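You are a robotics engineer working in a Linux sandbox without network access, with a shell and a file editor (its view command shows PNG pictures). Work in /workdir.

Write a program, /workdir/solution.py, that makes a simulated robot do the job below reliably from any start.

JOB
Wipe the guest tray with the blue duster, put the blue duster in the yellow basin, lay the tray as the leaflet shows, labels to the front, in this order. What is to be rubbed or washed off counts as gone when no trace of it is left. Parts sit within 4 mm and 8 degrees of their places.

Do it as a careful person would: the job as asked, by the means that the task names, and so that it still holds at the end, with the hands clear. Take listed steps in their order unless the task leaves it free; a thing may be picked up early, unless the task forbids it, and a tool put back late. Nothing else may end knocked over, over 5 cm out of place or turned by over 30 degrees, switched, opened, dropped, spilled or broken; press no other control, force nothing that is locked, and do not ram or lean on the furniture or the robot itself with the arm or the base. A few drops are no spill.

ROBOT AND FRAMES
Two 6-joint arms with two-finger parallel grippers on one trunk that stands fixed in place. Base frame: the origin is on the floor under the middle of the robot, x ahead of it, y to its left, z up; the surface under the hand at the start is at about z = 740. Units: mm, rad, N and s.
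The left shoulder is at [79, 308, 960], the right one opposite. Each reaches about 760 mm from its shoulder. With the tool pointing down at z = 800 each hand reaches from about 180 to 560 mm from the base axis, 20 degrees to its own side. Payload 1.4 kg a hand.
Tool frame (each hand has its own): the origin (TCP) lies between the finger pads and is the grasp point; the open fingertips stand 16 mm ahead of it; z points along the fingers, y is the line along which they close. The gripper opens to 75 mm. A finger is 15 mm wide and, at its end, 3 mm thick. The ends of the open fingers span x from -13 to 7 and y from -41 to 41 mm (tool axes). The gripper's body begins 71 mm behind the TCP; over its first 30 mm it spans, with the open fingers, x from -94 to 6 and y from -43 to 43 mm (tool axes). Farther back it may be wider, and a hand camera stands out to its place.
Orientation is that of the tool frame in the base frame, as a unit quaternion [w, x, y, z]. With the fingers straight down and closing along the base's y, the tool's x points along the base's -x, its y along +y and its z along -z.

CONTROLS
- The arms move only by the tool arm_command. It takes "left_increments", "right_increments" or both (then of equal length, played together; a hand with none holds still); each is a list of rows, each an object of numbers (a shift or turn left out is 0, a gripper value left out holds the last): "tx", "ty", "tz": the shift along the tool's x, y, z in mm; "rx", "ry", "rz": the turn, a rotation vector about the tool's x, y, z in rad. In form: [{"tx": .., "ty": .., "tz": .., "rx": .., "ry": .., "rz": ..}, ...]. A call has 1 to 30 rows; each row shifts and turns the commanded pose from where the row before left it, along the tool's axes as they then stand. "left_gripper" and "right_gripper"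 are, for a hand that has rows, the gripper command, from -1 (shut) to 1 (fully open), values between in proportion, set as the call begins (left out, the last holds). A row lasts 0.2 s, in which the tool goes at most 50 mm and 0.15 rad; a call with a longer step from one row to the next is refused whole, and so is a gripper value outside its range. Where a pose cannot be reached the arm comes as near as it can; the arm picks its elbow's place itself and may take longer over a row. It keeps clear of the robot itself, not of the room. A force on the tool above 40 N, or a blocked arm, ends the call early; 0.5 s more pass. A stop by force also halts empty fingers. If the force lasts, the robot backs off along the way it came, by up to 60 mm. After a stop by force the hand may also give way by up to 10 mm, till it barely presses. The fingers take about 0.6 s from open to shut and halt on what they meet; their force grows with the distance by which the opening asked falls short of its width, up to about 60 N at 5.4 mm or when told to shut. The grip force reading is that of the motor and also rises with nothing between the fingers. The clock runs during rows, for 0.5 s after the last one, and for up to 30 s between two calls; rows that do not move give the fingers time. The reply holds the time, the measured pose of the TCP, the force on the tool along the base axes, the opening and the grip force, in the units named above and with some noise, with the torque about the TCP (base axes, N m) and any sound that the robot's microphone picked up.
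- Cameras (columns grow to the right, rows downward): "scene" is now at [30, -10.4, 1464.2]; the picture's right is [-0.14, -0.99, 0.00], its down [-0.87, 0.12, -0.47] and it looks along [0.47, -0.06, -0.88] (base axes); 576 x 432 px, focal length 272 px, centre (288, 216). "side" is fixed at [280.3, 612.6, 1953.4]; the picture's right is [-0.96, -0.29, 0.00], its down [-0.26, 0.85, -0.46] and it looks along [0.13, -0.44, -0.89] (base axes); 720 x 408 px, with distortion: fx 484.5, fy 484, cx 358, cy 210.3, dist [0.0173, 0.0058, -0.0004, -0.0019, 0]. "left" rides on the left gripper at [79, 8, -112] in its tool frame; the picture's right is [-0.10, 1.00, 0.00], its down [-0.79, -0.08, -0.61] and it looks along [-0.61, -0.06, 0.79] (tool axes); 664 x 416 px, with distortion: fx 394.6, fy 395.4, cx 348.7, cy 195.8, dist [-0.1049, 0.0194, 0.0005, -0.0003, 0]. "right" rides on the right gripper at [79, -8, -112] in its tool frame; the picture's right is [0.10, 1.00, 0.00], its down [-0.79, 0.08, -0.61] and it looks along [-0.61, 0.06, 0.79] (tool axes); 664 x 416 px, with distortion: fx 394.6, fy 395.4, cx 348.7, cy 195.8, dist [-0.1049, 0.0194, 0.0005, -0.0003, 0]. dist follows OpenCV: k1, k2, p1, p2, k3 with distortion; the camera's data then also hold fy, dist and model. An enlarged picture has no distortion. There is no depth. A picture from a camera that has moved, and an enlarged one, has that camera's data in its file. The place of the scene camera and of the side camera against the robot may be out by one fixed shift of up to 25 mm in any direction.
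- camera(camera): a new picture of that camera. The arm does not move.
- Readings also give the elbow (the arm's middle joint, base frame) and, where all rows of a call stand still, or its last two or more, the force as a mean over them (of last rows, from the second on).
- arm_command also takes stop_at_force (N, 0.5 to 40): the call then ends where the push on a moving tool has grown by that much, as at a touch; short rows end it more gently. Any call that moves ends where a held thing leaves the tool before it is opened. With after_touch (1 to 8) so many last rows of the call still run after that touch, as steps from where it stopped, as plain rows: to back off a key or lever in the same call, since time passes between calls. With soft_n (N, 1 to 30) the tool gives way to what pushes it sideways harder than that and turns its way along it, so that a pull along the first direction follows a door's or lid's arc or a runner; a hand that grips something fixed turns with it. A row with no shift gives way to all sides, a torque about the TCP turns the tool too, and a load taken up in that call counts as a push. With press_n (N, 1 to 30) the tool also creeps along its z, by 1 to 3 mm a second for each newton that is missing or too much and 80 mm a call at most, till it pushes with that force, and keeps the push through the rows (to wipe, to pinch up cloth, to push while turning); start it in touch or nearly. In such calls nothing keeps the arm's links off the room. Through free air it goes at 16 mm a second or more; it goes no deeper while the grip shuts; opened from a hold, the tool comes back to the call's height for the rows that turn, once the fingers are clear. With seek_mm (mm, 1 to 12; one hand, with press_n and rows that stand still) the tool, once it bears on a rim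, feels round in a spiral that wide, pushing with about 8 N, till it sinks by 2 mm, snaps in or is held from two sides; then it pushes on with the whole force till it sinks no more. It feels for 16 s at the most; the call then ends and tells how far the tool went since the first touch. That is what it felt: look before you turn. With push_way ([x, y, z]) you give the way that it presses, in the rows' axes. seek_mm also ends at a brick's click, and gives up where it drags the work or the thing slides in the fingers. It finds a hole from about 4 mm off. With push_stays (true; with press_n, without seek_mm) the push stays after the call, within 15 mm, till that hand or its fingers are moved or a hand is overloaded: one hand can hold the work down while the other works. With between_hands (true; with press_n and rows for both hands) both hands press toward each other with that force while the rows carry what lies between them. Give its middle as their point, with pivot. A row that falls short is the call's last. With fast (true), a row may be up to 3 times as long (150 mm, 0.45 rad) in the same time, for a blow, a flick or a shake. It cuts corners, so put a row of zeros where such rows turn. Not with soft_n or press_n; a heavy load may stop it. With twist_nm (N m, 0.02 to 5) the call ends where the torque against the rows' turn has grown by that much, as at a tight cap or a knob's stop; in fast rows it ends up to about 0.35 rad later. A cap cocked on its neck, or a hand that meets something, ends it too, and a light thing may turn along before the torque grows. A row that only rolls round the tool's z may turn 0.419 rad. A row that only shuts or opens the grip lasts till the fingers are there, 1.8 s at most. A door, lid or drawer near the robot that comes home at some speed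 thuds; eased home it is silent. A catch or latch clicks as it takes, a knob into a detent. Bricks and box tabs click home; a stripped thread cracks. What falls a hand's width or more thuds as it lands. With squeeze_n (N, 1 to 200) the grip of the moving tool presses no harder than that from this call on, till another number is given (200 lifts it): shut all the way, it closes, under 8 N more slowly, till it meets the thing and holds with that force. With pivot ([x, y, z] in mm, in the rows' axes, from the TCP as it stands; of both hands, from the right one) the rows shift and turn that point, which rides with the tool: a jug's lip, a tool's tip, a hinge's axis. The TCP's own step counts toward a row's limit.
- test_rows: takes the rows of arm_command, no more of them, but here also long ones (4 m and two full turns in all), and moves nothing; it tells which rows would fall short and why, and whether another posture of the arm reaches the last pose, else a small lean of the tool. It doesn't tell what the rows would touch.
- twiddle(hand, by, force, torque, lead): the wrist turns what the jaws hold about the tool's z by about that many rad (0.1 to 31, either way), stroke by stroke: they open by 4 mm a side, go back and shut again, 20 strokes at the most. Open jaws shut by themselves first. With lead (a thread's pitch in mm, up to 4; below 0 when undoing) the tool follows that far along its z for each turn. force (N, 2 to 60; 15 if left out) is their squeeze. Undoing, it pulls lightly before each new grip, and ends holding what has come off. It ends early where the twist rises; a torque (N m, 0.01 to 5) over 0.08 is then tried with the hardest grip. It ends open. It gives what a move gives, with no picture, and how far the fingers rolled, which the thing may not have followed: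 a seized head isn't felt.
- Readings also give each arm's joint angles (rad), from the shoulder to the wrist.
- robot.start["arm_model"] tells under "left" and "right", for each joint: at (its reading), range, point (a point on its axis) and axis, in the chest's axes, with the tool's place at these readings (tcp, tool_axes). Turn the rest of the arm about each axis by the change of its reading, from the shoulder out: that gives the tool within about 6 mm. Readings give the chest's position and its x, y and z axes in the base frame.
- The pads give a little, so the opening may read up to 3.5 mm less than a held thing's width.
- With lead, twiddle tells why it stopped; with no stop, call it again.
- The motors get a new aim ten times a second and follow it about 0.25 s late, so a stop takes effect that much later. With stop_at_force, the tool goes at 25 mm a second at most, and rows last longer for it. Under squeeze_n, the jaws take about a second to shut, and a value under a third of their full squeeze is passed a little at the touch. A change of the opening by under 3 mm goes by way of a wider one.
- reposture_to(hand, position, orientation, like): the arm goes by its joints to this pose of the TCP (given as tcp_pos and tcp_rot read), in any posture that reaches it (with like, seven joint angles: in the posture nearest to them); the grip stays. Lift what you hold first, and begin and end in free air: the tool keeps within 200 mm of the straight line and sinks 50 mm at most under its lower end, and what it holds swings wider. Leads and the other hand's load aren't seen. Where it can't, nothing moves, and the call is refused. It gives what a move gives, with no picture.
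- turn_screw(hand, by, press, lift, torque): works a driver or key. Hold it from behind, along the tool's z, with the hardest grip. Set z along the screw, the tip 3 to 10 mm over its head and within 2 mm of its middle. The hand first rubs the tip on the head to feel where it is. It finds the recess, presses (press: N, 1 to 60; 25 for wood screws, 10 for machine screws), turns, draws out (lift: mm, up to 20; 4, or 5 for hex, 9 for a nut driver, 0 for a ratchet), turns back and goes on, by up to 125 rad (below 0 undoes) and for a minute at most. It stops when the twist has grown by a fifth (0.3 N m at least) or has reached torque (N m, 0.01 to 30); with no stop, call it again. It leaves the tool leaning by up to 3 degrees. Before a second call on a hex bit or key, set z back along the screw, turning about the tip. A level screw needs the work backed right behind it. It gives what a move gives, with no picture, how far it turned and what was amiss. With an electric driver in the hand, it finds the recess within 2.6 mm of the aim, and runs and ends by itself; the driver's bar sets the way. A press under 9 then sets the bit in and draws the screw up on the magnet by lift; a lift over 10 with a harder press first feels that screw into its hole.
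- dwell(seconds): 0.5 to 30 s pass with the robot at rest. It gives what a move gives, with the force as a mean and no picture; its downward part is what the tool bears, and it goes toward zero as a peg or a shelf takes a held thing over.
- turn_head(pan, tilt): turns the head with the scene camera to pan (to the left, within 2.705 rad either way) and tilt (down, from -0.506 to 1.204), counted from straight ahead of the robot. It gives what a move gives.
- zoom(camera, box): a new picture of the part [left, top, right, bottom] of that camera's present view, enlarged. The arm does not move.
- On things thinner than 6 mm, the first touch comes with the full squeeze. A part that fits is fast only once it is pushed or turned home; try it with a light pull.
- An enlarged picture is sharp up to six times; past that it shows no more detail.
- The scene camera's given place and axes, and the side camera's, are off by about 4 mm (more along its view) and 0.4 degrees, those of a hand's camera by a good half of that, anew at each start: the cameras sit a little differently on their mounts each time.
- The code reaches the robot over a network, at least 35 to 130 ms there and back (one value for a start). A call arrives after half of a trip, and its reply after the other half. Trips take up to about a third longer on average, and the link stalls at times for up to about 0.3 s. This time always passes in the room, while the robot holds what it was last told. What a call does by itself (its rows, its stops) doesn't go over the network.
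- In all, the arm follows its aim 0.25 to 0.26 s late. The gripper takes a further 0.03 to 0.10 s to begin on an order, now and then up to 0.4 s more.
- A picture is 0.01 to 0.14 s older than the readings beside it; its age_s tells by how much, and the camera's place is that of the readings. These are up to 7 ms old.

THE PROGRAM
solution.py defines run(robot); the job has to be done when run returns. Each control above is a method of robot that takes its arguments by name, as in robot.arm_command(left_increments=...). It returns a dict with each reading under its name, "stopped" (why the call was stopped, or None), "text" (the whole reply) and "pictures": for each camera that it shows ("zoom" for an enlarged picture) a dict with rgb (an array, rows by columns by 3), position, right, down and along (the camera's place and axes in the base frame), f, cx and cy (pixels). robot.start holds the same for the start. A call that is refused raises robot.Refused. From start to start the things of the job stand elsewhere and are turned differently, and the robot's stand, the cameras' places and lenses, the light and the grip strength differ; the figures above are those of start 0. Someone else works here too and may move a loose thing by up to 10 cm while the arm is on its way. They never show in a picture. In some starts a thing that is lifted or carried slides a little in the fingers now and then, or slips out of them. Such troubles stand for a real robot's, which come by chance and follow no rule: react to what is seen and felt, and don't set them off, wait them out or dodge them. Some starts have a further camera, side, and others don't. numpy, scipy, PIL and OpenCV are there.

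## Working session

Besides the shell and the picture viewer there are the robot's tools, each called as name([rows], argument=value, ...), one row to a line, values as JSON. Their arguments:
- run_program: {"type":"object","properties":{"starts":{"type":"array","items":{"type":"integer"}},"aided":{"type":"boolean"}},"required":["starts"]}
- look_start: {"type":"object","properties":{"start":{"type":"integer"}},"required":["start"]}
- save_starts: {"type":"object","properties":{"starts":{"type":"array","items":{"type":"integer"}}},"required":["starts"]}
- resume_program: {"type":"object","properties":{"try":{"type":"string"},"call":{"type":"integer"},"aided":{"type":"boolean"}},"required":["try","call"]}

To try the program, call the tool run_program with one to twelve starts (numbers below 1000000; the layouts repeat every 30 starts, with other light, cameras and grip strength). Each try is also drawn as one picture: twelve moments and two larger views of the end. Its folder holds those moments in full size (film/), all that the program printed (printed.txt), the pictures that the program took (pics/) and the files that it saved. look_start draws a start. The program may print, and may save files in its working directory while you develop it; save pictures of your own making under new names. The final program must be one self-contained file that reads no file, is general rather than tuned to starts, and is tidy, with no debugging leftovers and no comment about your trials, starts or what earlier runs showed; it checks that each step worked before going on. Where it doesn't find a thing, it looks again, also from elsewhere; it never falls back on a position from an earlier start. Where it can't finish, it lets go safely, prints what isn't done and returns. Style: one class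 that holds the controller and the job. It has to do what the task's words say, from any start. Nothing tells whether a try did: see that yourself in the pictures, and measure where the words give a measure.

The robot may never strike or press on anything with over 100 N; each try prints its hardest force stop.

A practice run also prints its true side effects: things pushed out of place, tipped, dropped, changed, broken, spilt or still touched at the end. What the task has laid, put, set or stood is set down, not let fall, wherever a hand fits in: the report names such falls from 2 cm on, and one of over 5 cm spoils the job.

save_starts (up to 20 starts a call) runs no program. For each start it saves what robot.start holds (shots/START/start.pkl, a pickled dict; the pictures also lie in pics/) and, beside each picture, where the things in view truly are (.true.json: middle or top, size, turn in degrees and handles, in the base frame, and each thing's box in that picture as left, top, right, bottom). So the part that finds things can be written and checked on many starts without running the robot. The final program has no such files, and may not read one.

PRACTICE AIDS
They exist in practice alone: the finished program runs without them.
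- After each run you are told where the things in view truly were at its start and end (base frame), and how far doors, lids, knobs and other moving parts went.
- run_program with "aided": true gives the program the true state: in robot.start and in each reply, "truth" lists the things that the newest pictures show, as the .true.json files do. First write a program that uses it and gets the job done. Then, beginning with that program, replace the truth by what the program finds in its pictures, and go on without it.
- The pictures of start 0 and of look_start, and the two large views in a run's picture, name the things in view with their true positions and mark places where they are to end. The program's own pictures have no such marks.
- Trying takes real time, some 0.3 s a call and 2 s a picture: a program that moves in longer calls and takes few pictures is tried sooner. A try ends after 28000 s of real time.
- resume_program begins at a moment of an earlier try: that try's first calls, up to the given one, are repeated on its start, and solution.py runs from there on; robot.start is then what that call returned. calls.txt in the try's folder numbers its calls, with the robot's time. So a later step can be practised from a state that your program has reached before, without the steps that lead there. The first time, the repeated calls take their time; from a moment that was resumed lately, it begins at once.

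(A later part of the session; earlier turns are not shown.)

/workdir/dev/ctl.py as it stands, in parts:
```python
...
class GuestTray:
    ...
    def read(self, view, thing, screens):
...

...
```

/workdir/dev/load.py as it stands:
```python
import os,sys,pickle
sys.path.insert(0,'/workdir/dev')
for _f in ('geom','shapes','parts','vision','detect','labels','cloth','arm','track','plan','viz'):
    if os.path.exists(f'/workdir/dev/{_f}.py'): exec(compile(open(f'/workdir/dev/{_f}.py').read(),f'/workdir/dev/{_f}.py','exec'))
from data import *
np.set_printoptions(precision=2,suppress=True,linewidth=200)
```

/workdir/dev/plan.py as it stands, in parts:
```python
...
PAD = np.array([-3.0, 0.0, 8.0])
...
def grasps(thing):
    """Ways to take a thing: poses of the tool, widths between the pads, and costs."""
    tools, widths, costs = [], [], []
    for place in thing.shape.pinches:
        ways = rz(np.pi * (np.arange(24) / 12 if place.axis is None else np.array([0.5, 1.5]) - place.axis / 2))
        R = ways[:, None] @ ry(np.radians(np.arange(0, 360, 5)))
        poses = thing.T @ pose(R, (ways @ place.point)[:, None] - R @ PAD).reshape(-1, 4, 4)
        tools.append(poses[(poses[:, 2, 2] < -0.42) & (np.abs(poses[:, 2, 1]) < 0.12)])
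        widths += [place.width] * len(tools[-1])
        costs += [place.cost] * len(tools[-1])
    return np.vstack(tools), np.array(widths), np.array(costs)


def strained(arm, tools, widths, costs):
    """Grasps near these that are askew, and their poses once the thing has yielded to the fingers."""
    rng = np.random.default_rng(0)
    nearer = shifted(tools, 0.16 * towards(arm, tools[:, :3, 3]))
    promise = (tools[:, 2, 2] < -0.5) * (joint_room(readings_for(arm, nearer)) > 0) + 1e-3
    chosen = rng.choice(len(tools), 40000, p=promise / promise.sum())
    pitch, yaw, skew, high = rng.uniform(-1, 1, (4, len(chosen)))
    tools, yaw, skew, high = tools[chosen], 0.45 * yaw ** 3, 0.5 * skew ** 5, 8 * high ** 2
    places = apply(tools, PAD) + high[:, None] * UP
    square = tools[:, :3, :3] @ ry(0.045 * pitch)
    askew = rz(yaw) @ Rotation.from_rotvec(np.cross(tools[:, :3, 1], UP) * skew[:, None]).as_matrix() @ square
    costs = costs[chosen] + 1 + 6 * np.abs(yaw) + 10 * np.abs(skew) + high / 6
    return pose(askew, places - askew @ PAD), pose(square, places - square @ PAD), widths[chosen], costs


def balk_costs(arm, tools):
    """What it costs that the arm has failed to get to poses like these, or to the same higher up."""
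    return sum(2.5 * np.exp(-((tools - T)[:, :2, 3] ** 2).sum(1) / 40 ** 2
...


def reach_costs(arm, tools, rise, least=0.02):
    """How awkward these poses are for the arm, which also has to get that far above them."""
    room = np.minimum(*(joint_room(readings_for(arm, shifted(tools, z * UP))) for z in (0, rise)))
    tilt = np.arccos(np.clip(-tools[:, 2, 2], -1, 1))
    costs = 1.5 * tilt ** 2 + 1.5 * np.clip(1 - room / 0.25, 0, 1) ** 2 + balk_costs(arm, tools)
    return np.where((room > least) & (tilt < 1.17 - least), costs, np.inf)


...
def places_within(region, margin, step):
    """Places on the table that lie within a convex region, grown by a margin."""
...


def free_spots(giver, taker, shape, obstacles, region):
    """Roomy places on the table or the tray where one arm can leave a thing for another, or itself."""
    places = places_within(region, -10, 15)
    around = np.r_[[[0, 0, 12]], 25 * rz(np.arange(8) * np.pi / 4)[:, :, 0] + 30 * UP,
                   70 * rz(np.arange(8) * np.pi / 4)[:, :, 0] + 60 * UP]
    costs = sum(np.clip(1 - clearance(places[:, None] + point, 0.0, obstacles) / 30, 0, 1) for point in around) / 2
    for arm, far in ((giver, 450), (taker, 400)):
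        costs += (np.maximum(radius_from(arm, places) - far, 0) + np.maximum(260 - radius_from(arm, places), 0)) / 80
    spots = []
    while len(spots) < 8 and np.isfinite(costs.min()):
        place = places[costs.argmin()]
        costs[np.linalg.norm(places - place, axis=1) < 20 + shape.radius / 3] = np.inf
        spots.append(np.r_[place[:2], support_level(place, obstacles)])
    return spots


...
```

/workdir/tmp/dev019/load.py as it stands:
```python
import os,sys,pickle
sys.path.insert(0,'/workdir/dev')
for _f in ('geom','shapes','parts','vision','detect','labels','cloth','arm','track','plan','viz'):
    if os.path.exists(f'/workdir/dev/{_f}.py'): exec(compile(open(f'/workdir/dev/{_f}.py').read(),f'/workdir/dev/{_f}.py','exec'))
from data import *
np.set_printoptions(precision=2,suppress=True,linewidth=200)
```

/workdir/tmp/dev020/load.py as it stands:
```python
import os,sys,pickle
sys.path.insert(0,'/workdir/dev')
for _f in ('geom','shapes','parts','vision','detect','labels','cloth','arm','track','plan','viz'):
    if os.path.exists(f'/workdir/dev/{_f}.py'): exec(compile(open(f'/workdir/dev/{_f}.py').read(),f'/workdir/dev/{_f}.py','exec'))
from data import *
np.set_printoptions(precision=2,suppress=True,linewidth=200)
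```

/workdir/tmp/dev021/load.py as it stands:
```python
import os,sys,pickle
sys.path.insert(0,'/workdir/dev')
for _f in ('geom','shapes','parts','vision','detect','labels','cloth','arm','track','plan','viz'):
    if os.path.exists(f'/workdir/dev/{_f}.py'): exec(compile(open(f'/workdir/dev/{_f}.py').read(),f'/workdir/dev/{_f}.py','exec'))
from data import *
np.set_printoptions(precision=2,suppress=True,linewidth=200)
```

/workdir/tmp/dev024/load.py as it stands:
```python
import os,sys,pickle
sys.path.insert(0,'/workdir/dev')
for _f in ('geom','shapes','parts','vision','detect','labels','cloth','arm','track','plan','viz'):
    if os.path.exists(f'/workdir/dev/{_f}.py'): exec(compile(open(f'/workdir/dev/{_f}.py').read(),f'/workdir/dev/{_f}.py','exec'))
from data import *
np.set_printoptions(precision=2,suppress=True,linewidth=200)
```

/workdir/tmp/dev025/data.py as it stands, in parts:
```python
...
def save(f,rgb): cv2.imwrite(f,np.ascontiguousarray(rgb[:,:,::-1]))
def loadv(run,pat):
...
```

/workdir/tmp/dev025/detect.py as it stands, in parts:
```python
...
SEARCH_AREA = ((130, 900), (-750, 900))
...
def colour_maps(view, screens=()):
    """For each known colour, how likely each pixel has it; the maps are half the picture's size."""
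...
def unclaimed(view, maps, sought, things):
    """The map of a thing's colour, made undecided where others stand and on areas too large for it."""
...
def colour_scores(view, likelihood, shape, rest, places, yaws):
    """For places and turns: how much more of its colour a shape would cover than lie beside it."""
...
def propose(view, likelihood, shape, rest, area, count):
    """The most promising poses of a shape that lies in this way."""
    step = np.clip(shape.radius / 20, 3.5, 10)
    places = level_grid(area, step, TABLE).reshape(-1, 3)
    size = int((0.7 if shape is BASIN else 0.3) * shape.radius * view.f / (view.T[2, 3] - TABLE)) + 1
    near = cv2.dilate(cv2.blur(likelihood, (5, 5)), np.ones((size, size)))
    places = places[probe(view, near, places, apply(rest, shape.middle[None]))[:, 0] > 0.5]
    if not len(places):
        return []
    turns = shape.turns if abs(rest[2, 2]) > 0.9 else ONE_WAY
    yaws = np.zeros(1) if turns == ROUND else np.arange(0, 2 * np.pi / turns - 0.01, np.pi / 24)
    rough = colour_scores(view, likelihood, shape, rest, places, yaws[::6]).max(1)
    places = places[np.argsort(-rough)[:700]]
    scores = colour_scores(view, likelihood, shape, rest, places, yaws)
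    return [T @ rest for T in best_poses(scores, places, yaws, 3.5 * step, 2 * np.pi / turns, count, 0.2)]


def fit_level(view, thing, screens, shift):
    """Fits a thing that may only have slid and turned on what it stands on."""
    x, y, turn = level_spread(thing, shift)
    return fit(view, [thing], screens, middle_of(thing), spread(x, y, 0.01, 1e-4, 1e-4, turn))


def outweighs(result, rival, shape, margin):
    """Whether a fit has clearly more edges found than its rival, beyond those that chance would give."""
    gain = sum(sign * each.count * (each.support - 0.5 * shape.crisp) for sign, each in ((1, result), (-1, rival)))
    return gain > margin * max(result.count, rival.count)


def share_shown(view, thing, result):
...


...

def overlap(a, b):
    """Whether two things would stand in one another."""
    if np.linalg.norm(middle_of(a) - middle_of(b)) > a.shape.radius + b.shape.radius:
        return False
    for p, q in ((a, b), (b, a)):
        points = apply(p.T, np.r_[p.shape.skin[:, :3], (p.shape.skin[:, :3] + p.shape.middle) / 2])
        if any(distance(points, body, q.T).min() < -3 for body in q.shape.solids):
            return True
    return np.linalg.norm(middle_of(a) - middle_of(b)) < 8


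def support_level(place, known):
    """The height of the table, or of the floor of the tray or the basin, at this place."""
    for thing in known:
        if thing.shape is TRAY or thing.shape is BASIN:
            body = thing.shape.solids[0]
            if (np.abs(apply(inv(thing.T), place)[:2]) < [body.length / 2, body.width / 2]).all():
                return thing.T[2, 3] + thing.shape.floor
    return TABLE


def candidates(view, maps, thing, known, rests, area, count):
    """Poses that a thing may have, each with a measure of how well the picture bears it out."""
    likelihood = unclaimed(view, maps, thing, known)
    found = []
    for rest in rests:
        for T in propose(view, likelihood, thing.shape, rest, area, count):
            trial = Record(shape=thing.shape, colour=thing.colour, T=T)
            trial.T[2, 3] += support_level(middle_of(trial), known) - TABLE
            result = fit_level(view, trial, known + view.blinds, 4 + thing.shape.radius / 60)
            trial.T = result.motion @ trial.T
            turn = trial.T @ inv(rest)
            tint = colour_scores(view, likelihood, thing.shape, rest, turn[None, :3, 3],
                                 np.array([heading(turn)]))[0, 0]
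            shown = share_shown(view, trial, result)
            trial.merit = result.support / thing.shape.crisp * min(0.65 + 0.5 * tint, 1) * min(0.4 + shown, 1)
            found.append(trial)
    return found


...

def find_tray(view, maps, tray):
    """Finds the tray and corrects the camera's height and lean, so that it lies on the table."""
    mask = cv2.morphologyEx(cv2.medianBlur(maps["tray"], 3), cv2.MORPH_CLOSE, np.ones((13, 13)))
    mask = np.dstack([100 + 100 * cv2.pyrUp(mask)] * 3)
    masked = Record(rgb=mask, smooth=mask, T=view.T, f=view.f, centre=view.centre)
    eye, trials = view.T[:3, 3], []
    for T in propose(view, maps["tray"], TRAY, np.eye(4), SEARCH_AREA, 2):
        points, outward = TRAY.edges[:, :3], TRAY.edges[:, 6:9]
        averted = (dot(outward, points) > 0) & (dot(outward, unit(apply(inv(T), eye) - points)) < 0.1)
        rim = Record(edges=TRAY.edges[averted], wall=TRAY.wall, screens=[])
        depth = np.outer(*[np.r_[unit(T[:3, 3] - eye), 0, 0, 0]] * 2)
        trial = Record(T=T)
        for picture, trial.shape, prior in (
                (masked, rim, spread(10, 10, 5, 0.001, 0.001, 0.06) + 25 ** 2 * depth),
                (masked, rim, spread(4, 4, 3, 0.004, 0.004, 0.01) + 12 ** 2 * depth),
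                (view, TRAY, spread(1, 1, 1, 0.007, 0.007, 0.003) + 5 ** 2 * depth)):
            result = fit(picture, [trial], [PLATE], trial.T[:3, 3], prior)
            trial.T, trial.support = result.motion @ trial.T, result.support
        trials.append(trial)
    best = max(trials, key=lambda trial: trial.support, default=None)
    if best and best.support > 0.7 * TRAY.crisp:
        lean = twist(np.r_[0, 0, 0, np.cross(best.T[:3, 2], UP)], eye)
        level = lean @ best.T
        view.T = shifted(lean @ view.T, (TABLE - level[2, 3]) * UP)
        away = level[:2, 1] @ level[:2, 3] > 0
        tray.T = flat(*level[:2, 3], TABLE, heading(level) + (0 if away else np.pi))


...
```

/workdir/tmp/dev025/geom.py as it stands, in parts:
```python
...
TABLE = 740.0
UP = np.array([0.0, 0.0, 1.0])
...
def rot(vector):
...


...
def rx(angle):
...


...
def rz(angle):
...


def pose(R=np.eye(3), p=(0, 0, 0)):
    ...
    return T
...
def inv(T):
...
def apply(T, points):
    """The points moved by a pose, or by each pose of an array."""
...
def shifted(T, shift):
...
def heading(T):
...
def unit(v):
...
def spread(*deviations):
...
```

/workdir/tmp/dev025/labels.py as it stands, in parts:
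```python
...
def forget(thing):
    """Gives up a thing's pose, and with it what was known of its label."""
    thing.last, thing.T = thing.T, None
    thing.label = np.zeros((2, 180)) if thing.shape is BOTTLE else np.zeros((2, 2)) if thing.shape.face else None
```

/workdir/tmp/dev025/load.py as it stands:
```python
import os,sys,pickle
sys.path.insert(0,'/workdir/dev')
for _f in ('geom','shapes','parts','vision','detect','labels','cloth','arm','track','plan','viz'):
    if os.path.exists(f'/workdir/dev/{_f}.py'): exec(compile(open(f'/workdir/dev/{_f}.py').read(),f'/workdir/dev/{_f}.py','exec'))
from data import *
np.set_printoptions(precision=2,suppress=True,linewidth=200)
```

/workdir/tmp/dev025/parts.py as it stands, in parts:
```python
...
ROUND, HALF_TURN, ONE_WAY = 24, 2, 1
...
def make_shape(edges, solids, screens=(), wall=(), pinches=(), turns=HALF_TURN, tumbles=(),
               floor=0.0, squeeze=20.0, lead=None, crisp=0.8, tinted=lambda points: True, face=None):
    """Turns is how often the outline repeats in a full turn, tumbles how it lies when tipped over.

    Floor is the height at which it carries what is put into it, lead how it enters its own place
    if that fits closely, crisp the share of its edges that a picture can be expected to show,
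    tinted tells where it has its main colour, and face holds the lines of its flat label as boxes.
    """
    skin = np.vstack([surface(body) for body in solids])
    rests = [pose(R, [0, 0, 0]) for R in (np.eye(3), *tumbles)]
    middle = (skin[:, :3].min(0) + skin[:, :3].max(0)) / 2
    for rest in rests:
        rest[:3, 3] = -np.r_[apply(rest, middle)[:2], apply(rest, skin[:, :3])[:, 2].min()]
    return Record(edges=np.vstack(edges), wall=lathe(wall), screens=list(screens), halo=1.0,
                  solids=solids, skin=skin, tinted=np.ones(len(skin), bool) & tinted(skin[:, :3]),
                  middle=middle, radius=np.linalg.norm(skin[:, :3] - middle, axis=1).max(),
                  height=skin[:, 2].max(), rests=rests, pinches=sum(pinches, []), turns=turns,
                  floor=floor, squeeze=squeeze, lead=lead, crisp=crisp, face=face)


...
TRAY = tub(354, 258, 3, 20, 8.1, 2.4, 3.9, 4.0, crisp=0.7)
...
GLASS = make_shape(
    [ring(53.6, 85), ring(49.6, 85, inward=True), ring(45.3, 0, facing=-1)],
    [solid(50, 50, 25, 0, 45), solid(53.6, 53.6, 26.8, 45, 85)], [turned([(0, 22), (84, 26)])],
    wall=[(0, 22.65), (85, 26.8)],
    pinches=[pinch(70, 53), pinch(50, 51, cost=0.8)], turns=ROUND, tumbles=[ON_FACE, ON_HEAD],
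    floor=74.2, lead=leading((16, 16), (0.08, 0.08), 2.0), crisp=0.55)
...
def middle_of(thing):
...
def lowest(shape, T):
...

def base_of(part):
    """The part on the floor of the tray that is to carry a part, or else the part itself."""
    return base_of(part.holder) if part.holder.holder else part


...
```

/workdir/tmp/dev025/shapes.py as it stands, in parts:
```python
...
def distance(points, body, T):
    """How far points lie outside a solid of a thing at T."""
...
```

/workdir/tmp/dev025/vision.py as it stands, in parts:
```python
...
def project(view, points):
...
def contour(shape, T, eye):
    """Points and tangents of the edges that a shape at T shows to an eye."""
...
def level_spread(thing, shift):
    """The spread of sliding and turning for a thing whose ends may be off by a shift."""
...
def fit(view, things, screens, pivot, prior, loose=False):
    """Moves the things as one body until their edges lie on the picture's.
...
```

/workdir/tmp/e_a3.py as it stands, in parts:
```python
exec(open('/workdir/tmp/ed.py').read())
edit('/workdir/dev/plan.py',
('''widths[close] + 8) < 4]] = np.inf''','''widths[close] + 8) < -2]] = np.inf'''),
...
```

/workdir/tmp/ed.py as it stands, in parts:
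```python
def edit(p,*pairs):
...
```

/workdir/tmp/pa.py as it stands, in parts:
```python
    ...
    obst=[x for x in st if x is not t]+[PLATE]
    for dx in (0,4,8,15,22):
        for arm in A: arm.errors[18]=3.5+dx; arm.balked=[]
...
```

```bash
cd /workdir && cat > tmp/e_a4.py <<'EOF'
exec(open('/workdir/tmp/ed.py').read())
edit('/workdir/dev/plan.py',
('''    pitch, yaw, skew, high = rng.uniform(-1, 1, (4, len(chosen)))
    tools, yaw, skew, high = tools[chosen], 0.45 * yaw ** 3, 0.5 * skew ** 5, 8 * high ** 2
    places = apply(tools, PAD) + high[:, None] * UP
''','''    pitch, yaw, skew, high, aside = rng.uniform(-1, 1, (5, len(chosen)))
    tools, yaw, skew, high, aside = tools[chosen], 0.45 * yaw ** 3, 0.5 * skew ** 5, 8 * high ** 2, 6 * aside ** 3
    places = apply(tools, PAD) + high[:, None] * UP + aside[:, None] * tools[:, :3, 0]
'''),
('''10 * np.abs(skew) + high / 6
''','''10 * np.abs(skew) + high / 6 + np.abs(aside) / 4
'''),
('''    costs = 1.5 * tilt ** 2 + 1.5 * np.clip(1 - room / 0.25, 0, 1) ** 2 + balk_costs(arm, tools)
    return np.where((room > least) & (tilt < 1.17 - least), costs, np.inf)
''','''    balked = balk_costs(arm, tools)
    costs = 1.5 * tilt ** 2 + 1.5 * np.clip(1 - room / 0.25, 0, 1) ** 2 + balked
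    return np.where((room > least) & (tilt < 1.17 - least) & (balked < 4), costs, np.inf)
'''))
EOF
python3 tmp/e_a4.py; sed -i 's/for dx in (0,4,8,15,22):/for dx in (8,15,19):/' tmp/pa.py;  ./py ../tmp/pa.py; ls tmp/*.py | tr '\n' ' '
```

```text
true-read [ 1.07 -9.18  0.48] nominal [-0.09 -0.39 -0.98]
[226.67 337.   740.  ] 88.6826506561294
8 None <set aside left cost 13.1 w52 op60/72 drop 0.0 tilt13 q[ 0.5   0.21  2.58  0.4  -0.23 -1.04] to [460. 270. 740.]> gap 4.5 2.5
   balked <set aside left cost 14.2 w52 op60/72 drop 0.0 tilt11 q[-0.05  0.15  2.67  0.46  0.15  1.54] to [460. 270. 740.]>
15 None <set aside left cost 14.9 w52 op66/72 drop 0.0 tilt17 q[ 0.51  0.31  2.46  0.57 -0.25 -1.05] to [460. 270. 740.]> gap 2.4 2.2
   balked <set aside left cost 17.4 w52 op66/72 drop 0.0 tilt17 q[ 0.51  0.31  2.46  0.57 -0.25 -1.05] to [460. 270. 740.]>
19 None <set aside left cost 16.3 w52 op66/72 drop 0.0 tilt17 q[ 0.54  0.32  2.45  0.58 -0.23 -1.02] to [460. 270. 740.]> gap -1.2 1.9
   balked <set aside left cost 18.8 w52 op66/72 drop 0.0 tilt17 q[ 0.54  0.32  2.45  0.58 -0.23 -1.02] to [460. 270. 740.]>
true-read [ 8.17 -6.9   1.16] nominal [ 0.76 -0.08 -1.52]
[191.7 315.1 740. ] -5.953357882976326e-07
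8 None <lay left cost 3.6 w24 op48/44 drop 2.5 tilt25 q[ 0.06  0.26  2.33  1.   -0.03  0.06] to [318. 174. 749.]> gap 4.1 0.1
   balked <lay left cost 6.1 w24 op48/44 drop 2.5 tilt25 q[ 0.06  0.26  2.33  1.   -0.03  0.06] to [318. 174. 749.]>
8 1.5 <lay left cost 5.7 w24 op48/44 drop 2.5 tilt25 q[ 0.06  0.26  2.33  1.   -0.03  0.06] to [318. 174. 749.]> gap 4.1 0.1
8 4.5 <set aside left cost 6.6 w24 op48/44 drop 0.0 tilt25 q[ 0.06  0.26  2.33  1.   -0.03  0.06] to [175. 540. 740.]> gap 4.1 0.3
15 None <set aside left cost 10.8 w24 op48/44 drop 0.0 tilt32 q[ 0.06  0.38  2.27  1.06 -0.03  0.05] to [175. 540. 740.]> gap 0.6 1.6
   balked <set aside left cost 13.3 w24 op48/44 drop 0.0 tilt32 q[ 0.06  0.38  2.27  1.06 -0.03  0.05] to [175. 540. 740.]>
15 1.5 <set aside left cost 10.8 w24 op48/44 drop 0.0 tilt32 q[ 0.06  0.38  2.27  1.06 -0.03  0.05] to [175. 540. 740.]> gap 0.6 1.4
15 4.5 <set aside left cost 10.8 w24 op48/44 drop 0.0 tilt32 q[ 0.06  0.38  2.27  1.06 -0.03  0.05] to [175. 540. 740.]> gap 0.6 1.6
19 None None
19 1.5 None
19 4.5 None
tmp/an.py tmp/bundle.py tmp/byaw.py tmp/c1.py tmp/cov.py tmp/crop.py tmp/det.py tmp/e1.py tmp/e2.py tmp/e25.py tmp/e26.py tmp/e3.py tmp/e30.py tmp/e31.py tmp/e32.py tmp/e33.py tmp/e4.py tmp/e5.py tmp/e6.py tmp/e7.py tmp/e8.py tmp/e9.py tmp/e_a.py tmp/e_a2.py tmp/e_a3.py tmp/e_a4.py tmp/ed.py tmp/endpics.py tmp/ends.py tmp/err.py tmp/err2.py tmp/errfit.py tmp/errfit2.py tmp/errfit3.py tmp/et.py tmp/far.py tmp/fr.py tmp/g.py tmp/g39.py tmp/held.py tmp/j1.py tmp/jumps.py tmp/kf.py tmp/kinfit.py tmp/lab0.py tmp/lab1.py tmp/lab10.py tmp/lab11.py tmp/lab2.py tmp/lab3.py tmp/lab4.py tmp/lab5.py tmp/lab6.py tmp/lab7.py tmp/lab8.py tmp/lab9.py tmp/lagq.py tmp/lagt.py tmp/leaf.py tmp/leaf2.py tmp/lying.py tmp/mock.py tmp/mont.py tmp/nowipe.py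 tmp/ov.py tmp/pa.py tmp/pb.py tmp/pb2.py tmp/pb3.py tmp/plan.py tmp/pm.py tmp/probe.py tmp/prof.py tmp/raketest.py tmp/reach.py tmp/rect.py tmp/reg.py tmp/ringt.py tmp/rk.py tmp/sh.py tmp/show.py tmp/sim.py tmp/slid.py tmp/t.py tmp/t2.py tmp/tilts.py tmp/tr.py tmp/trx.py tmp/ty.py tmp/v.py tmp/v2.py tmp/why.py 
```

```bash
cd /workdir && cat > tmp/e_b.py <<'EOF'
exec(open('/workdir/tmp/ed.py').read())
edit('/workdir/dev/plan.py',
('''    places = places_within(region, -10, 15)
''','''    places = places_within(region, -10 - shape.radius / 5, 15)
'''),
('''        tools.append(poses[(poses[:, 2, 2] < -0.42) & (np.abs(poses[:, 2, 1]) < 0.12)])
        widths += [place.width] * len(tools[-1])
        costs += [place.cost] * len(tools[-1])
''','''        tools.append(poses[(poses[:, 2, 2] < -0.42) & (np.abs(poses[:, 2, 1]) < (0.75 if leans(thing.T) else 0.12))])
        widths += [place.width] * len(tools[-1])
        costs += list(place.cost + 2 * np.abs(tools[-1][:, 2, 1]))
'''))
edit('/workdir/dev/parts.py',
('''    rests = [pose(R, [0, 0, 0]) for R in (np.eye(3), *tumbles)]
    middle = (skin[:, :3].min(0) + skin[:, :3].max(0)) / 2
    for rest in rests:
''','''    rests = [pose(R) for R in (np.eye(3), *tumbles)]
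    leanings = [pose(rx(tilt) @ rz(spin)) for tilt in np.arange(1, 10) * np.pi / 10
                for spin in np.arange(0, np.pi, np.pi if turns == ROUND else 0.393 / np.sin(tilt))]
    middle = (skin[:, :3].min(0) + skin[:, :3].max(0)) / 2
    for rest in rests + leanings:
'''),
('''height=skin[:, 2].max(), rests=rests, pinches=sum(pinches, []), turns=turns,
                  floor=floor,''','''height=skin[:, 2].max(), rests=rests, leanings=leanings, pinches=sum(pinches, []),
                  turns=turns, floor=floor,'''),
('''def base_of(part):''','''def leans(T):
    return np.abs(T[2, :3]).max() < 0.9995


def base_of(part):'''))
edit('/workdir/dev/labels.py',
('''    thing.last, thing.T = thing.T, None
''','''    thing.strayed, thing.last, thing.T = thing.T is not None, thing.T, None
'''))
edit('/workdir/dev/detect.py',
('''    turns = shape.turns if abs(rest[2, 2]) > 0.9 else ONE_WAY''','''    turns = shape.turns if abs(rest[2, 2]) > 0.99 else ONE_WAY'''),
(('''def fit_level(view''','''def outweighs('''),
'''def fit_free(view, thing, screens, shift):
    """Fits a thing that may have shifted and tipped in any way."""
    turn = shift / max(0.6 * thing.shape.radius, 25)
    return fit(view, [thing], screens, middle_of(thing), spread(shift, shift, shift, turn, turn, turn))


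def fit_level(view, thing, screens, shift):
    """Fits a thing that, unless it leans, may only have slid and turned on what it stands on."""
    if leans(thing.T):
        return fit_free(view, thing, screens, shift)
    x, y, turn = level_spread(thing, shift)
    return fit(view, [thing], screens, middle_of(thing), spread(x, y, 0.01, 1e-4, 1e-4, turn))


'''),
(('''def overlap(a, b):''','''def support_level('''),
'''def separation(a, b):
    """How far two things are apart, if they are near; below zero where they would stand in one another."""
    if np.linalg.norm(middle_of(a) - middle_of(b)) > a.shape.radius + b.shape.radius:
        return np.inf
    gaps = []
    for p, q in ((a, b), (b, a)):
        points = np.r_[p.shape.skin[:, :3], (p.shape.skin[:, :3] + p.shape.middle) / 2, p.shape.edges[:, :3]]
        gaps += [distance(apply(p.T, points), body, q.T).min() for body in q.shape.solids]
    return min(gaps)


def overlap(a, b):
    return separation(a, b) < -3 or np.linalg.norm(middle_of(a) - middle_of(b)) < 8


'''),
(('''def candidates(view''','''def find_tray('''),
'''def tint_of(view, likelihood, shape, rest, T):
    turn = T @ inv(rest)
    return colour_scores(view, likelihood, shape, rest, turn[None, :3, 3], np.array([heading(turn)]))[0, 0]


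def merit_of(view, trial, result, tint):
    """How well a picture bears out a pose, by the edges of a fit and by the colour."""
    shown = share_shown(view, trial, result)
    return result.support / trial.shape.crisp * min(0.65 + 0.5 * tint, 1) * min(0.4 + shown, 1)


def resting_poses(view, likelihood, thing, known, rests, area, count):
    """Poses in which a thing may stand or lie level, each with its merit."""
    found = []
    for rest in rests:
        for T in propose(view, likelihood, thing.shape, rest, area, count):
            trial = Record(shape=thing.shape, colour=thing.colour, T=T)
            trial.T[2, 3] += support_level(middle_of(trial), known) - TABLE
            result = fit_level(view, trial, known + view.blinds, 4 + thing.shape.radius / 60)
            trial.T = result.motion @ trial.T
            trial.tint = tint_of(view, likelihood, thing.shape, rest, trial.T)
            trial.merit = merit_of(view, trial, result, trial.tint)
            found.append(trial)
    return found


def bed_down(view, trial, known):
    """Moves a pose along the line of sight to where it lies as low as it can; tells whether on other things."""
    sight = view.T[:3, 3] - middle_of(trial)
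    trial.T = shifted(trial.T, (TABLE - lowest(trial.shape, trial.T)) * sight / sight[2])
    for _ in range(40):
        gap = min(separation(trial, other) for other in known)
        if gap > -2:
            break
        trial.T = shifted(trial.T, -gap * sight / sight[2])
    return min((separation(trial, other) for other in known if other.shape is not TRAY), default=np.inf) < 6 or (
        gap < 6 and support_level(middle_of(trial), known) == TABLE)


def propped_poses(view, likelihood, seed, known):
    """Poses near a seed in which a thing would lie on or against others, each with its merit."""
    shape, found = seed.shape, []
    area = middle_of(seed)[:2, None] + np.array([-0.5, 0.5]) * shape.radius
    tinted = [(tint_of(view, likelihood, shape, rest, T), T) for rest in shape.leanings
              for T in propose(view, likelihood, shape, rest, area, 3)]
    for tint, T in [(seed.tint, seed.T)] + sorted(tinted, key=lambda option: -option[0])[:14]:
        trial = Record(shape=shape, colour=seed.colour, T=T)
        for shift in (4.5, 2.0):
            bed_down(view, trial, known)
            result = fit_free(view, trial, known + view.blinds, shift)
            trial.T = result.motion @ trial.T
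        trial.merit = merit_of(view, trial, result, tint) - (0.08 if bed_down(view, trial, known) else 0.4)
        found.append(trial)
    return found


def fallen_poses(view, likelihood, thing, known, area, count):
    """Poses in which a thing may have come to rest after a fall, each with its merit."""
    found = resting_poses(view, likelihood, thing, known, thing.shape.rests, area, count)
    seeds = []
    for trial in sorted(found, key=lambda trial: -trial.merit - trial.tint):
        if len(seeds) < 3 and all(np.linalg.norm(middle_of(trial) - middle_of(seed)) > 40 for seed in seeds):
            seeds.append(trial)
    for seed in seeds:
        if min(separation(seed, other) for other in known) < 25:
            found += propped_poses(view, likelihood, seed, known)
    return found


def find(view, maps, missing, known, area=SEARCH_AREA):
    """Gives those of the missing things that the picture shows their poses; the clearest go first."""
    missing, known = list(missing), list(known)
    for least, count, fallen in ((0.9, 3, False), (0.8, 5, False), (0.65, 4, True), (0.65, 7, False)):
        found = []
        for kind in {(id(thing.shape), thing.colour): thing for thing in missing
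                     if thing.strayed or not fallen}.values():
            number = count * sum(thing.shape is kind.shape and thing.colour == kind.colour for thing in missing)
            likelihood = unclaimed(view, maps, kind, known)
            found += (fallen_poses(view, likelihood, kind, known, area, number) if fallen
                      else resting_poses(view, likelihood, kind, known, kind.shape.rests[:1], area, number))
        for trial in sorted(found, key=lambda trial: -trial.merit - 0.1 * (trial.T[2, 2] > 0.9999)):
            takers = [thing for thing in missing if thing.shape is trial.shape and thing.colour == trial.colour]
            if takers and trial.merit > least and not any(overlap(trial, other) for other in known):
                misses = sum(np.linalg.norm(place - middle_of(trial)) < 15 for place in takers[0].missed_at)
                if misses < (4 if leans(trial.T) else 2):
                    takers[0].T, takers[0].doubt = trial.T, 2.5
                    missing = [thing for thing in missing if thing is not takers[0]]
                    known.append(takers[0])


'''))
EOF
python3 tmp/e_b.py; cat > tmp/g39.py <<'EOF'
from load import *
import time
rows=[]
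for pat in ('123_scene','136_scene'):
    v,W,m=loadv('025_start39',pat)
    t=W['back glass']; t.T=None; t.strayed=True; known=[x for x in W.values() if x.T is not None]
    maps=colour_maps(v,known+v.blinds); t0=time.time()
    C=fallen_poses(v,unclaimed(v,maps,t,known),t,known,SEARCH_AREA,4); print(time.time()-t0)
    C=sorted(C,key=lambda c:-c.merit)
    for c in C[:7]:
        print(middle_of(c),c.T[:3,2],round(c.merit,2),leans(c.T),round(lowest(c.shape,c.T)),[k.name for k in known if overlap(c,k)])
    print([ (k,x) for k,x in m['truth'].items() if 'glass' in k])
    im=v.rgb.astype(np.uint8).copy(); p=project(v,np.array([410,-250,760.]))[0].astype(int)
    im=np.clip(im*1.5,0,255).astype(np.uint8); sl=np.s_[p[1]-130:p[1]+130,p[0]-150:p[0]+150]; row=[im[sl]]
    for c in C[:3]:
        a=im.copy()
        for q in project(v,contour(GLASS,c.T,v.T[:3,3])[0])[0]: cv2.circle(a,tuple(q.round().astype(int)),1,(255,0,0),-1)
        row.append(a[sl])
    rows.append(np.hstack(row))
save('/workdir/tmp/a.png',cv2.resize(np.vstack(rows),None,fx=1.2,fy=1.2))
EOF
./py ../tmp/g39.py
```

```text
1.274151086807251
[ 380.96 -271.66  798.19] [-0.67  0.11  0.73] 0.51 True 751 []
[ 367.82 -267.92  814.36] [ 0.61 -0.25 -0.75] 0.51 True 765 []
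[ 394.18 -274.88  784.34] [-0.81 -0.06  0.58] 0.51 True 740 []
[ 376.93 -271.05  803.74] [ 0.69 -0.18 -0.7 ] 0.49 True 756 []
[ 390.95 -274.91  786.98] [ 0.84 -0.01 -0.53] 0.49 True 743 []
[ 359.37 -270.54  813.6 ] [-0.35  0.35  0.87] 0.43 True 765 []
[ 372.66 -267.23  810.51] [-0.61  0.18  0.77] 0.41 True 763 []
[('tooth glass', {'name': 'tooth glass', 'centre': [555.0, -125.0, 783.0], 'size': [54.0, 53.0, 85.0], 'yaw': 73.0, 'tilt': 0, 'foot_top_z': [740.0, 825.0]})]
1.2018852233886719
[ 389.39 -273.2   789.06] [ 0.01 -0.63 -0.78] 0.52 True 740 []
[ 394.03 -274.97  784.37] [-0.81 -0.07  0.58] 0.52 True 740 []
[ 394.07 -274.94  784.35] [-0.81 -0.06  0.58] 0.51 True 740 []
[ 381.41 -278.14  788.53] [ 0.65 -0.21 -0.73] 0.5 True 740 []
[ 389.28 -273.34  789.  ] [ 0.01 -0.63 -0.78] 0.49 True 740 []
[ 392.02 -275.99  784.6 ] [ 0.85 -0.01 -0.53] 0.46 True 740 []
[ 385.16 -277.44  787.31] [-0.65  0.17  0.74] 0.41 True 740 []
[('tooth glass', {'name': 'tooth glass', 'centre': [555.0, -125.0, 783.0], 'size': [54.0, 53.0, 85.0], 'yaw': 73.0, 'tilt': 0, 'foot_top_z': [740.0, 825.0]})]
```

View /workdir/tmp/a.png

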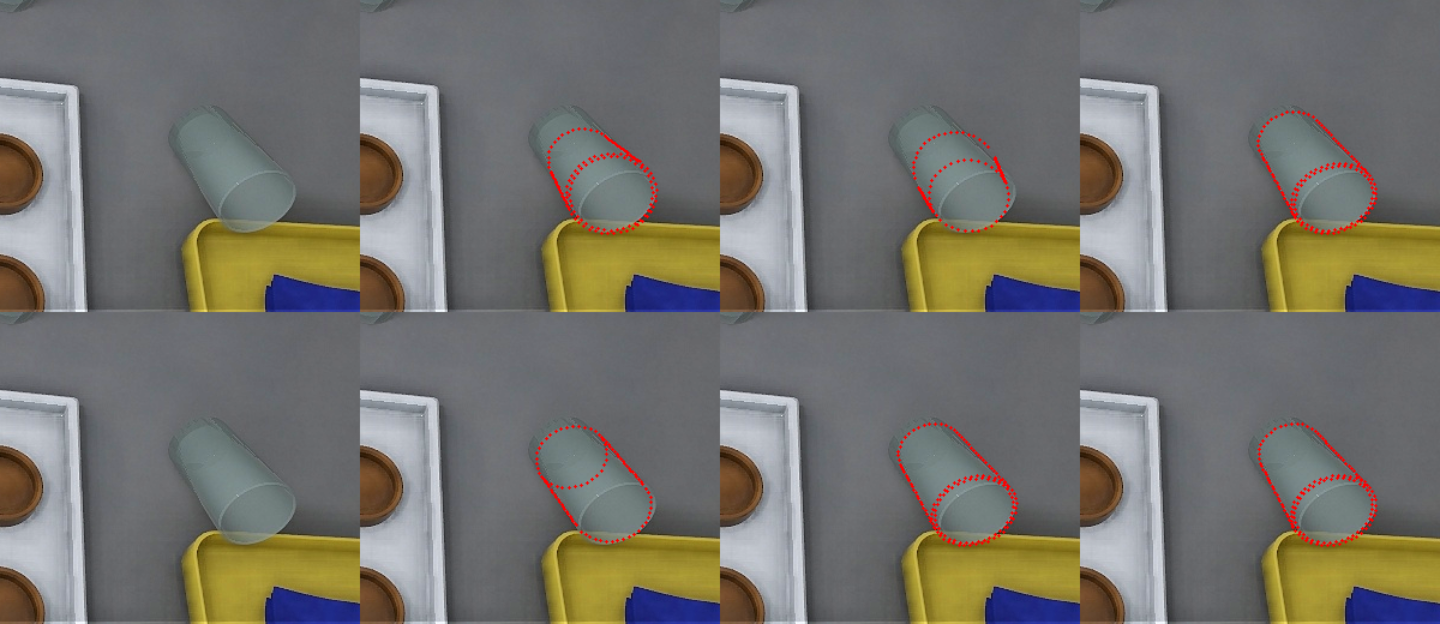

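```bash
cd /workdir && cat > tmp/g40.py <<'EOF'
from load import *
v,W,m=loadv('025_start39','136_scene')
t=W['back glass']; t.T=None; t.strayed=True; known=[x for x in W.values() if x.T is not None]
maps=colour_maps(v,known+v.blinds); L=unclaimed(v,maps,t,known)
C=resting_poses(v,L,t,known,GLASS.rests,SEARCH_AREA,4)
C=sorted(C,key=lambda c:-c.merit-c.tint)
for c in C[:5]: print(middle_of(c),c.T[:3,2],round(c.merit,2),round(c.tint,2))
seed=C[0]; area=middle_of(seed)[:2,None]+np.array([-.5,.5])*GLASS.radius
for rest in GLASS.leanings:
    for T in propose(v,L,GLASS,rest,area,3):
        tr=Record(shape=GLASS,T=T); ti=tint_of(v,L,GLASS,rest,T); s=f"{middle_of(tr).round()} {T[:3,2]} tint {ti:.2f}"
        for sh in (4.5,2):
            bed_down(v,tr,known); r=fit_free(v,tr,known+v.blinds,sh); tr.T=r.motion@tr.T; s+=f" -> {r.support:.2f}"
        print(s,middle_of(tr).round(),tr.T[:3,2],r.count,round(lowest(GLASS,tr.T)),round(separation(tr,W['basin'])))
p=project(v,np.array([410,-250,760.]))[0].astype(int)//2
save('/workdir/tmp/a.png',cv2.resize(np.dstack([(L[p[1]-65:p[1]+65,p[0]-75:p[0]+75]*255).astype(np.uint8)]*3),None,fx=3,fy=3))
EOF
./py ../tmp/g40.py
```

```text
[ 401.82 -283.19  766.29] [-0.79 -0.62 -0.  ] 0.36 0.48
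[ 402.06 -282.28  766.29] [0.55 0.84 0.  ] 0.3 0.49
[ 424.07 -267.03  766.29] [-0.82 -0.57 -0.  ] 0.25 0.48
[ 394.84 -287.5   766.29] [-1.    0.06 -0.  ] 0.21 0.43
[ 408.13 -270.69  782.5 ] [0. 0. 1.] 0.09 0.47
[ 391. -276.  787.] [-0.25  0.19  0.95] tint 0.60 -> 0.21 -> 0.29 [ 385. -277.  788.] [-0.65  0.17  0.74] 143 741 5
[ 398. -276.  787.] [-0.08  0.3   0.95] tint 0.59 -> 0.19 -> 0.20 [ 392. -274.  788.] [-0.11  0.45  0.89] 139 740 5
[ 405. -269.  787.] [-0.27  0.15  0.95] tint 0.59 -> 0.14 -> 0.14 [ 401. -266.  788.] [-0.4   0.36  0.84] 89 739 18
[ 388. -266.  788.] [-0.29  0.51  0.81] tint 0.65 -> 0.20 -> 0.21 [ 388. -276.  786.] [-0.03  0.74  0.67] 134 740 -1
[ 381. -276.  788.] [-0.47  0.36  0.81] tint 0.65 -> 0.24 -> 0.24 [ 379. -278.  788.] [-0.53  0.23  0.82] 100 740 0
[ 398. -269.  788.] [-0.57  0.15  0.81] tint 0.64 -> 0.33 -> 0.34 [ 394. -275.  784.] [-0.81 -0.06  0.58] 143 740 5
[ 391. -269.  784.] [-0.78  0.21  0.59] tint 0.60 -> 0.36 -> 0.35 [ 394. -275.  784.] [-0.81 -0.07  0.58] 143 740 5
[ 388. -273.  784.] [-0.31  0.75  0.59] tint 0.59 -> 0.15 -> 0.15 [ 382. -275.  784.] [-0.27  0.78  0.57] 132 740 -2
[ 402. -262.  784.] [-0.49  0.64  0.59] tint 0.58 -> 0.13 -> 0.13 [ 404. -269.  787.] [-0.48  0.49  0.73] 100 740 19
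[ 391. -283.  776.] [0.58 0.75 0.31] tint 0.57 -> 0.18 -> 0.18 [ 386. -263.  805.] [0.66 0.63 0.41] 144 765 -1
[ 402. -276.  776.] [-0.95  0.    0.31] tint 0.57 -> 0.45 -> 0.44 [ 398. -273.  781.] [-0.85 -0.25  0.46] 143 740 3
[ 402. -266.  776.] [-0.58 -0.75  0.31] tint 0.56 -> 0.21 -> 0.23 [ 388. -272.  789.] [-0.71 -0.71 -0.01] 92 762 -5
[ 409. -283.  766.] [-1.  0.  0.] tint 0.55 -> 0.24 -> 0.29 [ 390. -269.  805.] [-0.93 -0.09 -0.36] 120 766 -1
[ 398. -280.  766.] [0.71 0.71 0.  ] tint 0.54 -> 0.16 -> 0.19 [ 386. -265.  803.] [0.68 0.63 0.38] 139 764 -2
[ 405. -290.  766.] [0.38 0.92 0.  ] tint 0.53 -> 0.18 -> 0.14 [ 388. -269.  792.] [0.59 0.8  0.06] 132 765 -2
[ 391. -283.  778.] [-0.58 -0.75 -0.31] tint 0.55 -> 0.21 -> 0.22 [ 387. -261.  804.] [-0.51 -0.76 -0.4 ] 99 764 -1
[ 395. -269.  778.] [ 0.82  0.48 -0.31] tint 0.54 -> 0.25 -> 0.36 [ 392. -272.  787.] [ 0.87  0.14 -0.47] 99 744 7
[ 395. -273.  778.] [ 0.94 -0.12 -0.31] tint 0.53 -> 0.32 -> 0.32 [ 390. -274.  786.] [ 0.81  0.01 -0.59] 99 740 6
[ 395. -273.  786.] [ 0.8  -0.11 -0.59] tint 0.59 -> 0.32 -> 0.31 [ 392. -276.  785.] [ 0.85 -0.01 -0.53] 100 740 6
[ 391. -273.  786.] [ 0.11 -0.8  -0.59] tint 0.58 -> 0.35 -> 0.34 [ 378. -264.  810.] [ 0.01 -0.63 -0.78] 97 761 -1
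[ 388. -269.  786.] [ 0.64 -0.49 -0.59] tint 0.57 -> 0.17 -> 0.19 [ 391. -255.  787.] [ 0.67 -0.45 -0.59] 98 741 12
[ 381. -276.  789.] [ 0.47 -0.36 -0.81] tint 0.67 -> 0.32 -> 0.32 [ 381. -278.  789.] [ 0.65 -0.21 -0.73] 98 740 1
[ 391. -262.  789.] [ 0.47 -0.36 -0.81] tint 0.67 -> 0.14 -> 0.26 [ 397. -266.  790.] [ 0.58 -0.21 -0.78] 80 741 15
[ 395. -269.  789.] [ 0.22 -0.54 -0.81] tint 0.64 -> 0.38 -> 0.34 [ 378. -264.  809.] [ 0.01 -0.63 -0.78] 97 760 -2
[ 402. -276.  788.] [ 0.22 -0.22 -0.95] tint 0.57 -> 0.20 -> 0.22 [ 402. -262.  789.] [ 0.4  -0.36 -0.84] 50 740 19
[ 391. -273.  788.] [ 0.08 -0.3  -0.95] tint 0.57 -> 0.33 -> 0.37 [ 389. -273.  789.] [-0.03 -0.64 -0.76] 89 740 -2
[ 405. -269.  788.] [ 0.31 -0.   -0.95] tint 0.57 -> 0.18 -> 0.18 [ 409. -274.  789.] [ 0.4  -0.1  -0.91] 99 740 24
```

```bash
cd /workdir && cat > tmp/g41.py <<'EOF'
from load import *
import time
v,W,m=loadv('025_start39','136_scene')
t=W['back glass']; t.T=None; t.strayed=True; known=[x for x in W.values() if x.T is not None]
maps=colour_maps(v,known+v.blinds); L=unclaimed(v,maps,t,known)
im=np.clip(v.rgb*1.5,0,255).astype(np.uint8); p=project(v,np.array([410,-250,760.]))[0].astype(int); sl=np.s_[p[1]-90:p[1]+90,p[0]-70:p[0]+130]
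row=[np.dstack([cv2.pyrUp(L)[sl]*255]*3).astype(np.uint8)]
for ax in ((-.85,-.25,.46),(-.85,-.4,.35),(-.8,-.5,.3)):
    ax=unit(np.array(ax)); R=rot(unit(np.cross(UP,ax))*np.arccos(ax[2])); tr=Record(shape=GLASS,T=pose(R,np.array([400,-274,779.])-R@GLASS.middle))
    t0=time.time()
    for sh in (4.5,4.5,3,2):
        r=fit_free(v,tr,known+v.blinds,sh); tr.T=r.motion@tr.T; print(round(r.support,2),middle_of(tr).round(),tr.T[:3,2],round(lowest(GLASS,tr.T)),round(separation(tr,W['basin'])))
    print(time.time()-t0)
    a=im.copy()
    for q in project(v,contour(GLASS,tr.T,v.T[:3,3])[0])[0]: a[int(round(q[1])),int(round(q[0]))]=(255,0,0)
    row.append(a[sl])
save('/workdir/tmp/a.png',cv2.resize(np.hstack(row),None,fx=2,fy=2))
EOF
./py ../tmp/g41.py
```

```text
0.46 [ 400. -275.  776.] [-0.85 -0.25  0.47] 735 -1
0.47 [ 401. -276.  774.] [-0.85 -0.25  0.47] 733 -2
0.47 [ 401. -276.  774.] [-0.85 -0.25  0.47] 732 -3
0.47 [ 401. -276.  773.] [-0.85 -0.25  0.47] 732 -3
0.11735939979553223
0.43 [ 401. -275.  776.] [-0.86 -0.27  0.44] 735 -2
0.45 [ 401. -275.  775.] [-0.85 -0.25  0.46] 734 -2
0.44 [ 401. -276.  775.] [-0.86 -0.25  0.45] 735 -2
0.44 [ 401. -276.  775.] [-0.86 -0.26  0.44] 734 -3
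0.10781526565551758
0.43 [ 401. -275.  776.] [-0.86 -0.28  0.44] 735 -2
0.47 [ 401. -276.  774.] [-0.85 -0.25  0.47] 733 -2
0.47 [ 401. -276.  774.] [-0.85 -0.25  0.47] 732 -3
0.47 [ 401. -276.  773.] [-0.85 -0.25  0.47] 732 -3
0.10812711715698242
```

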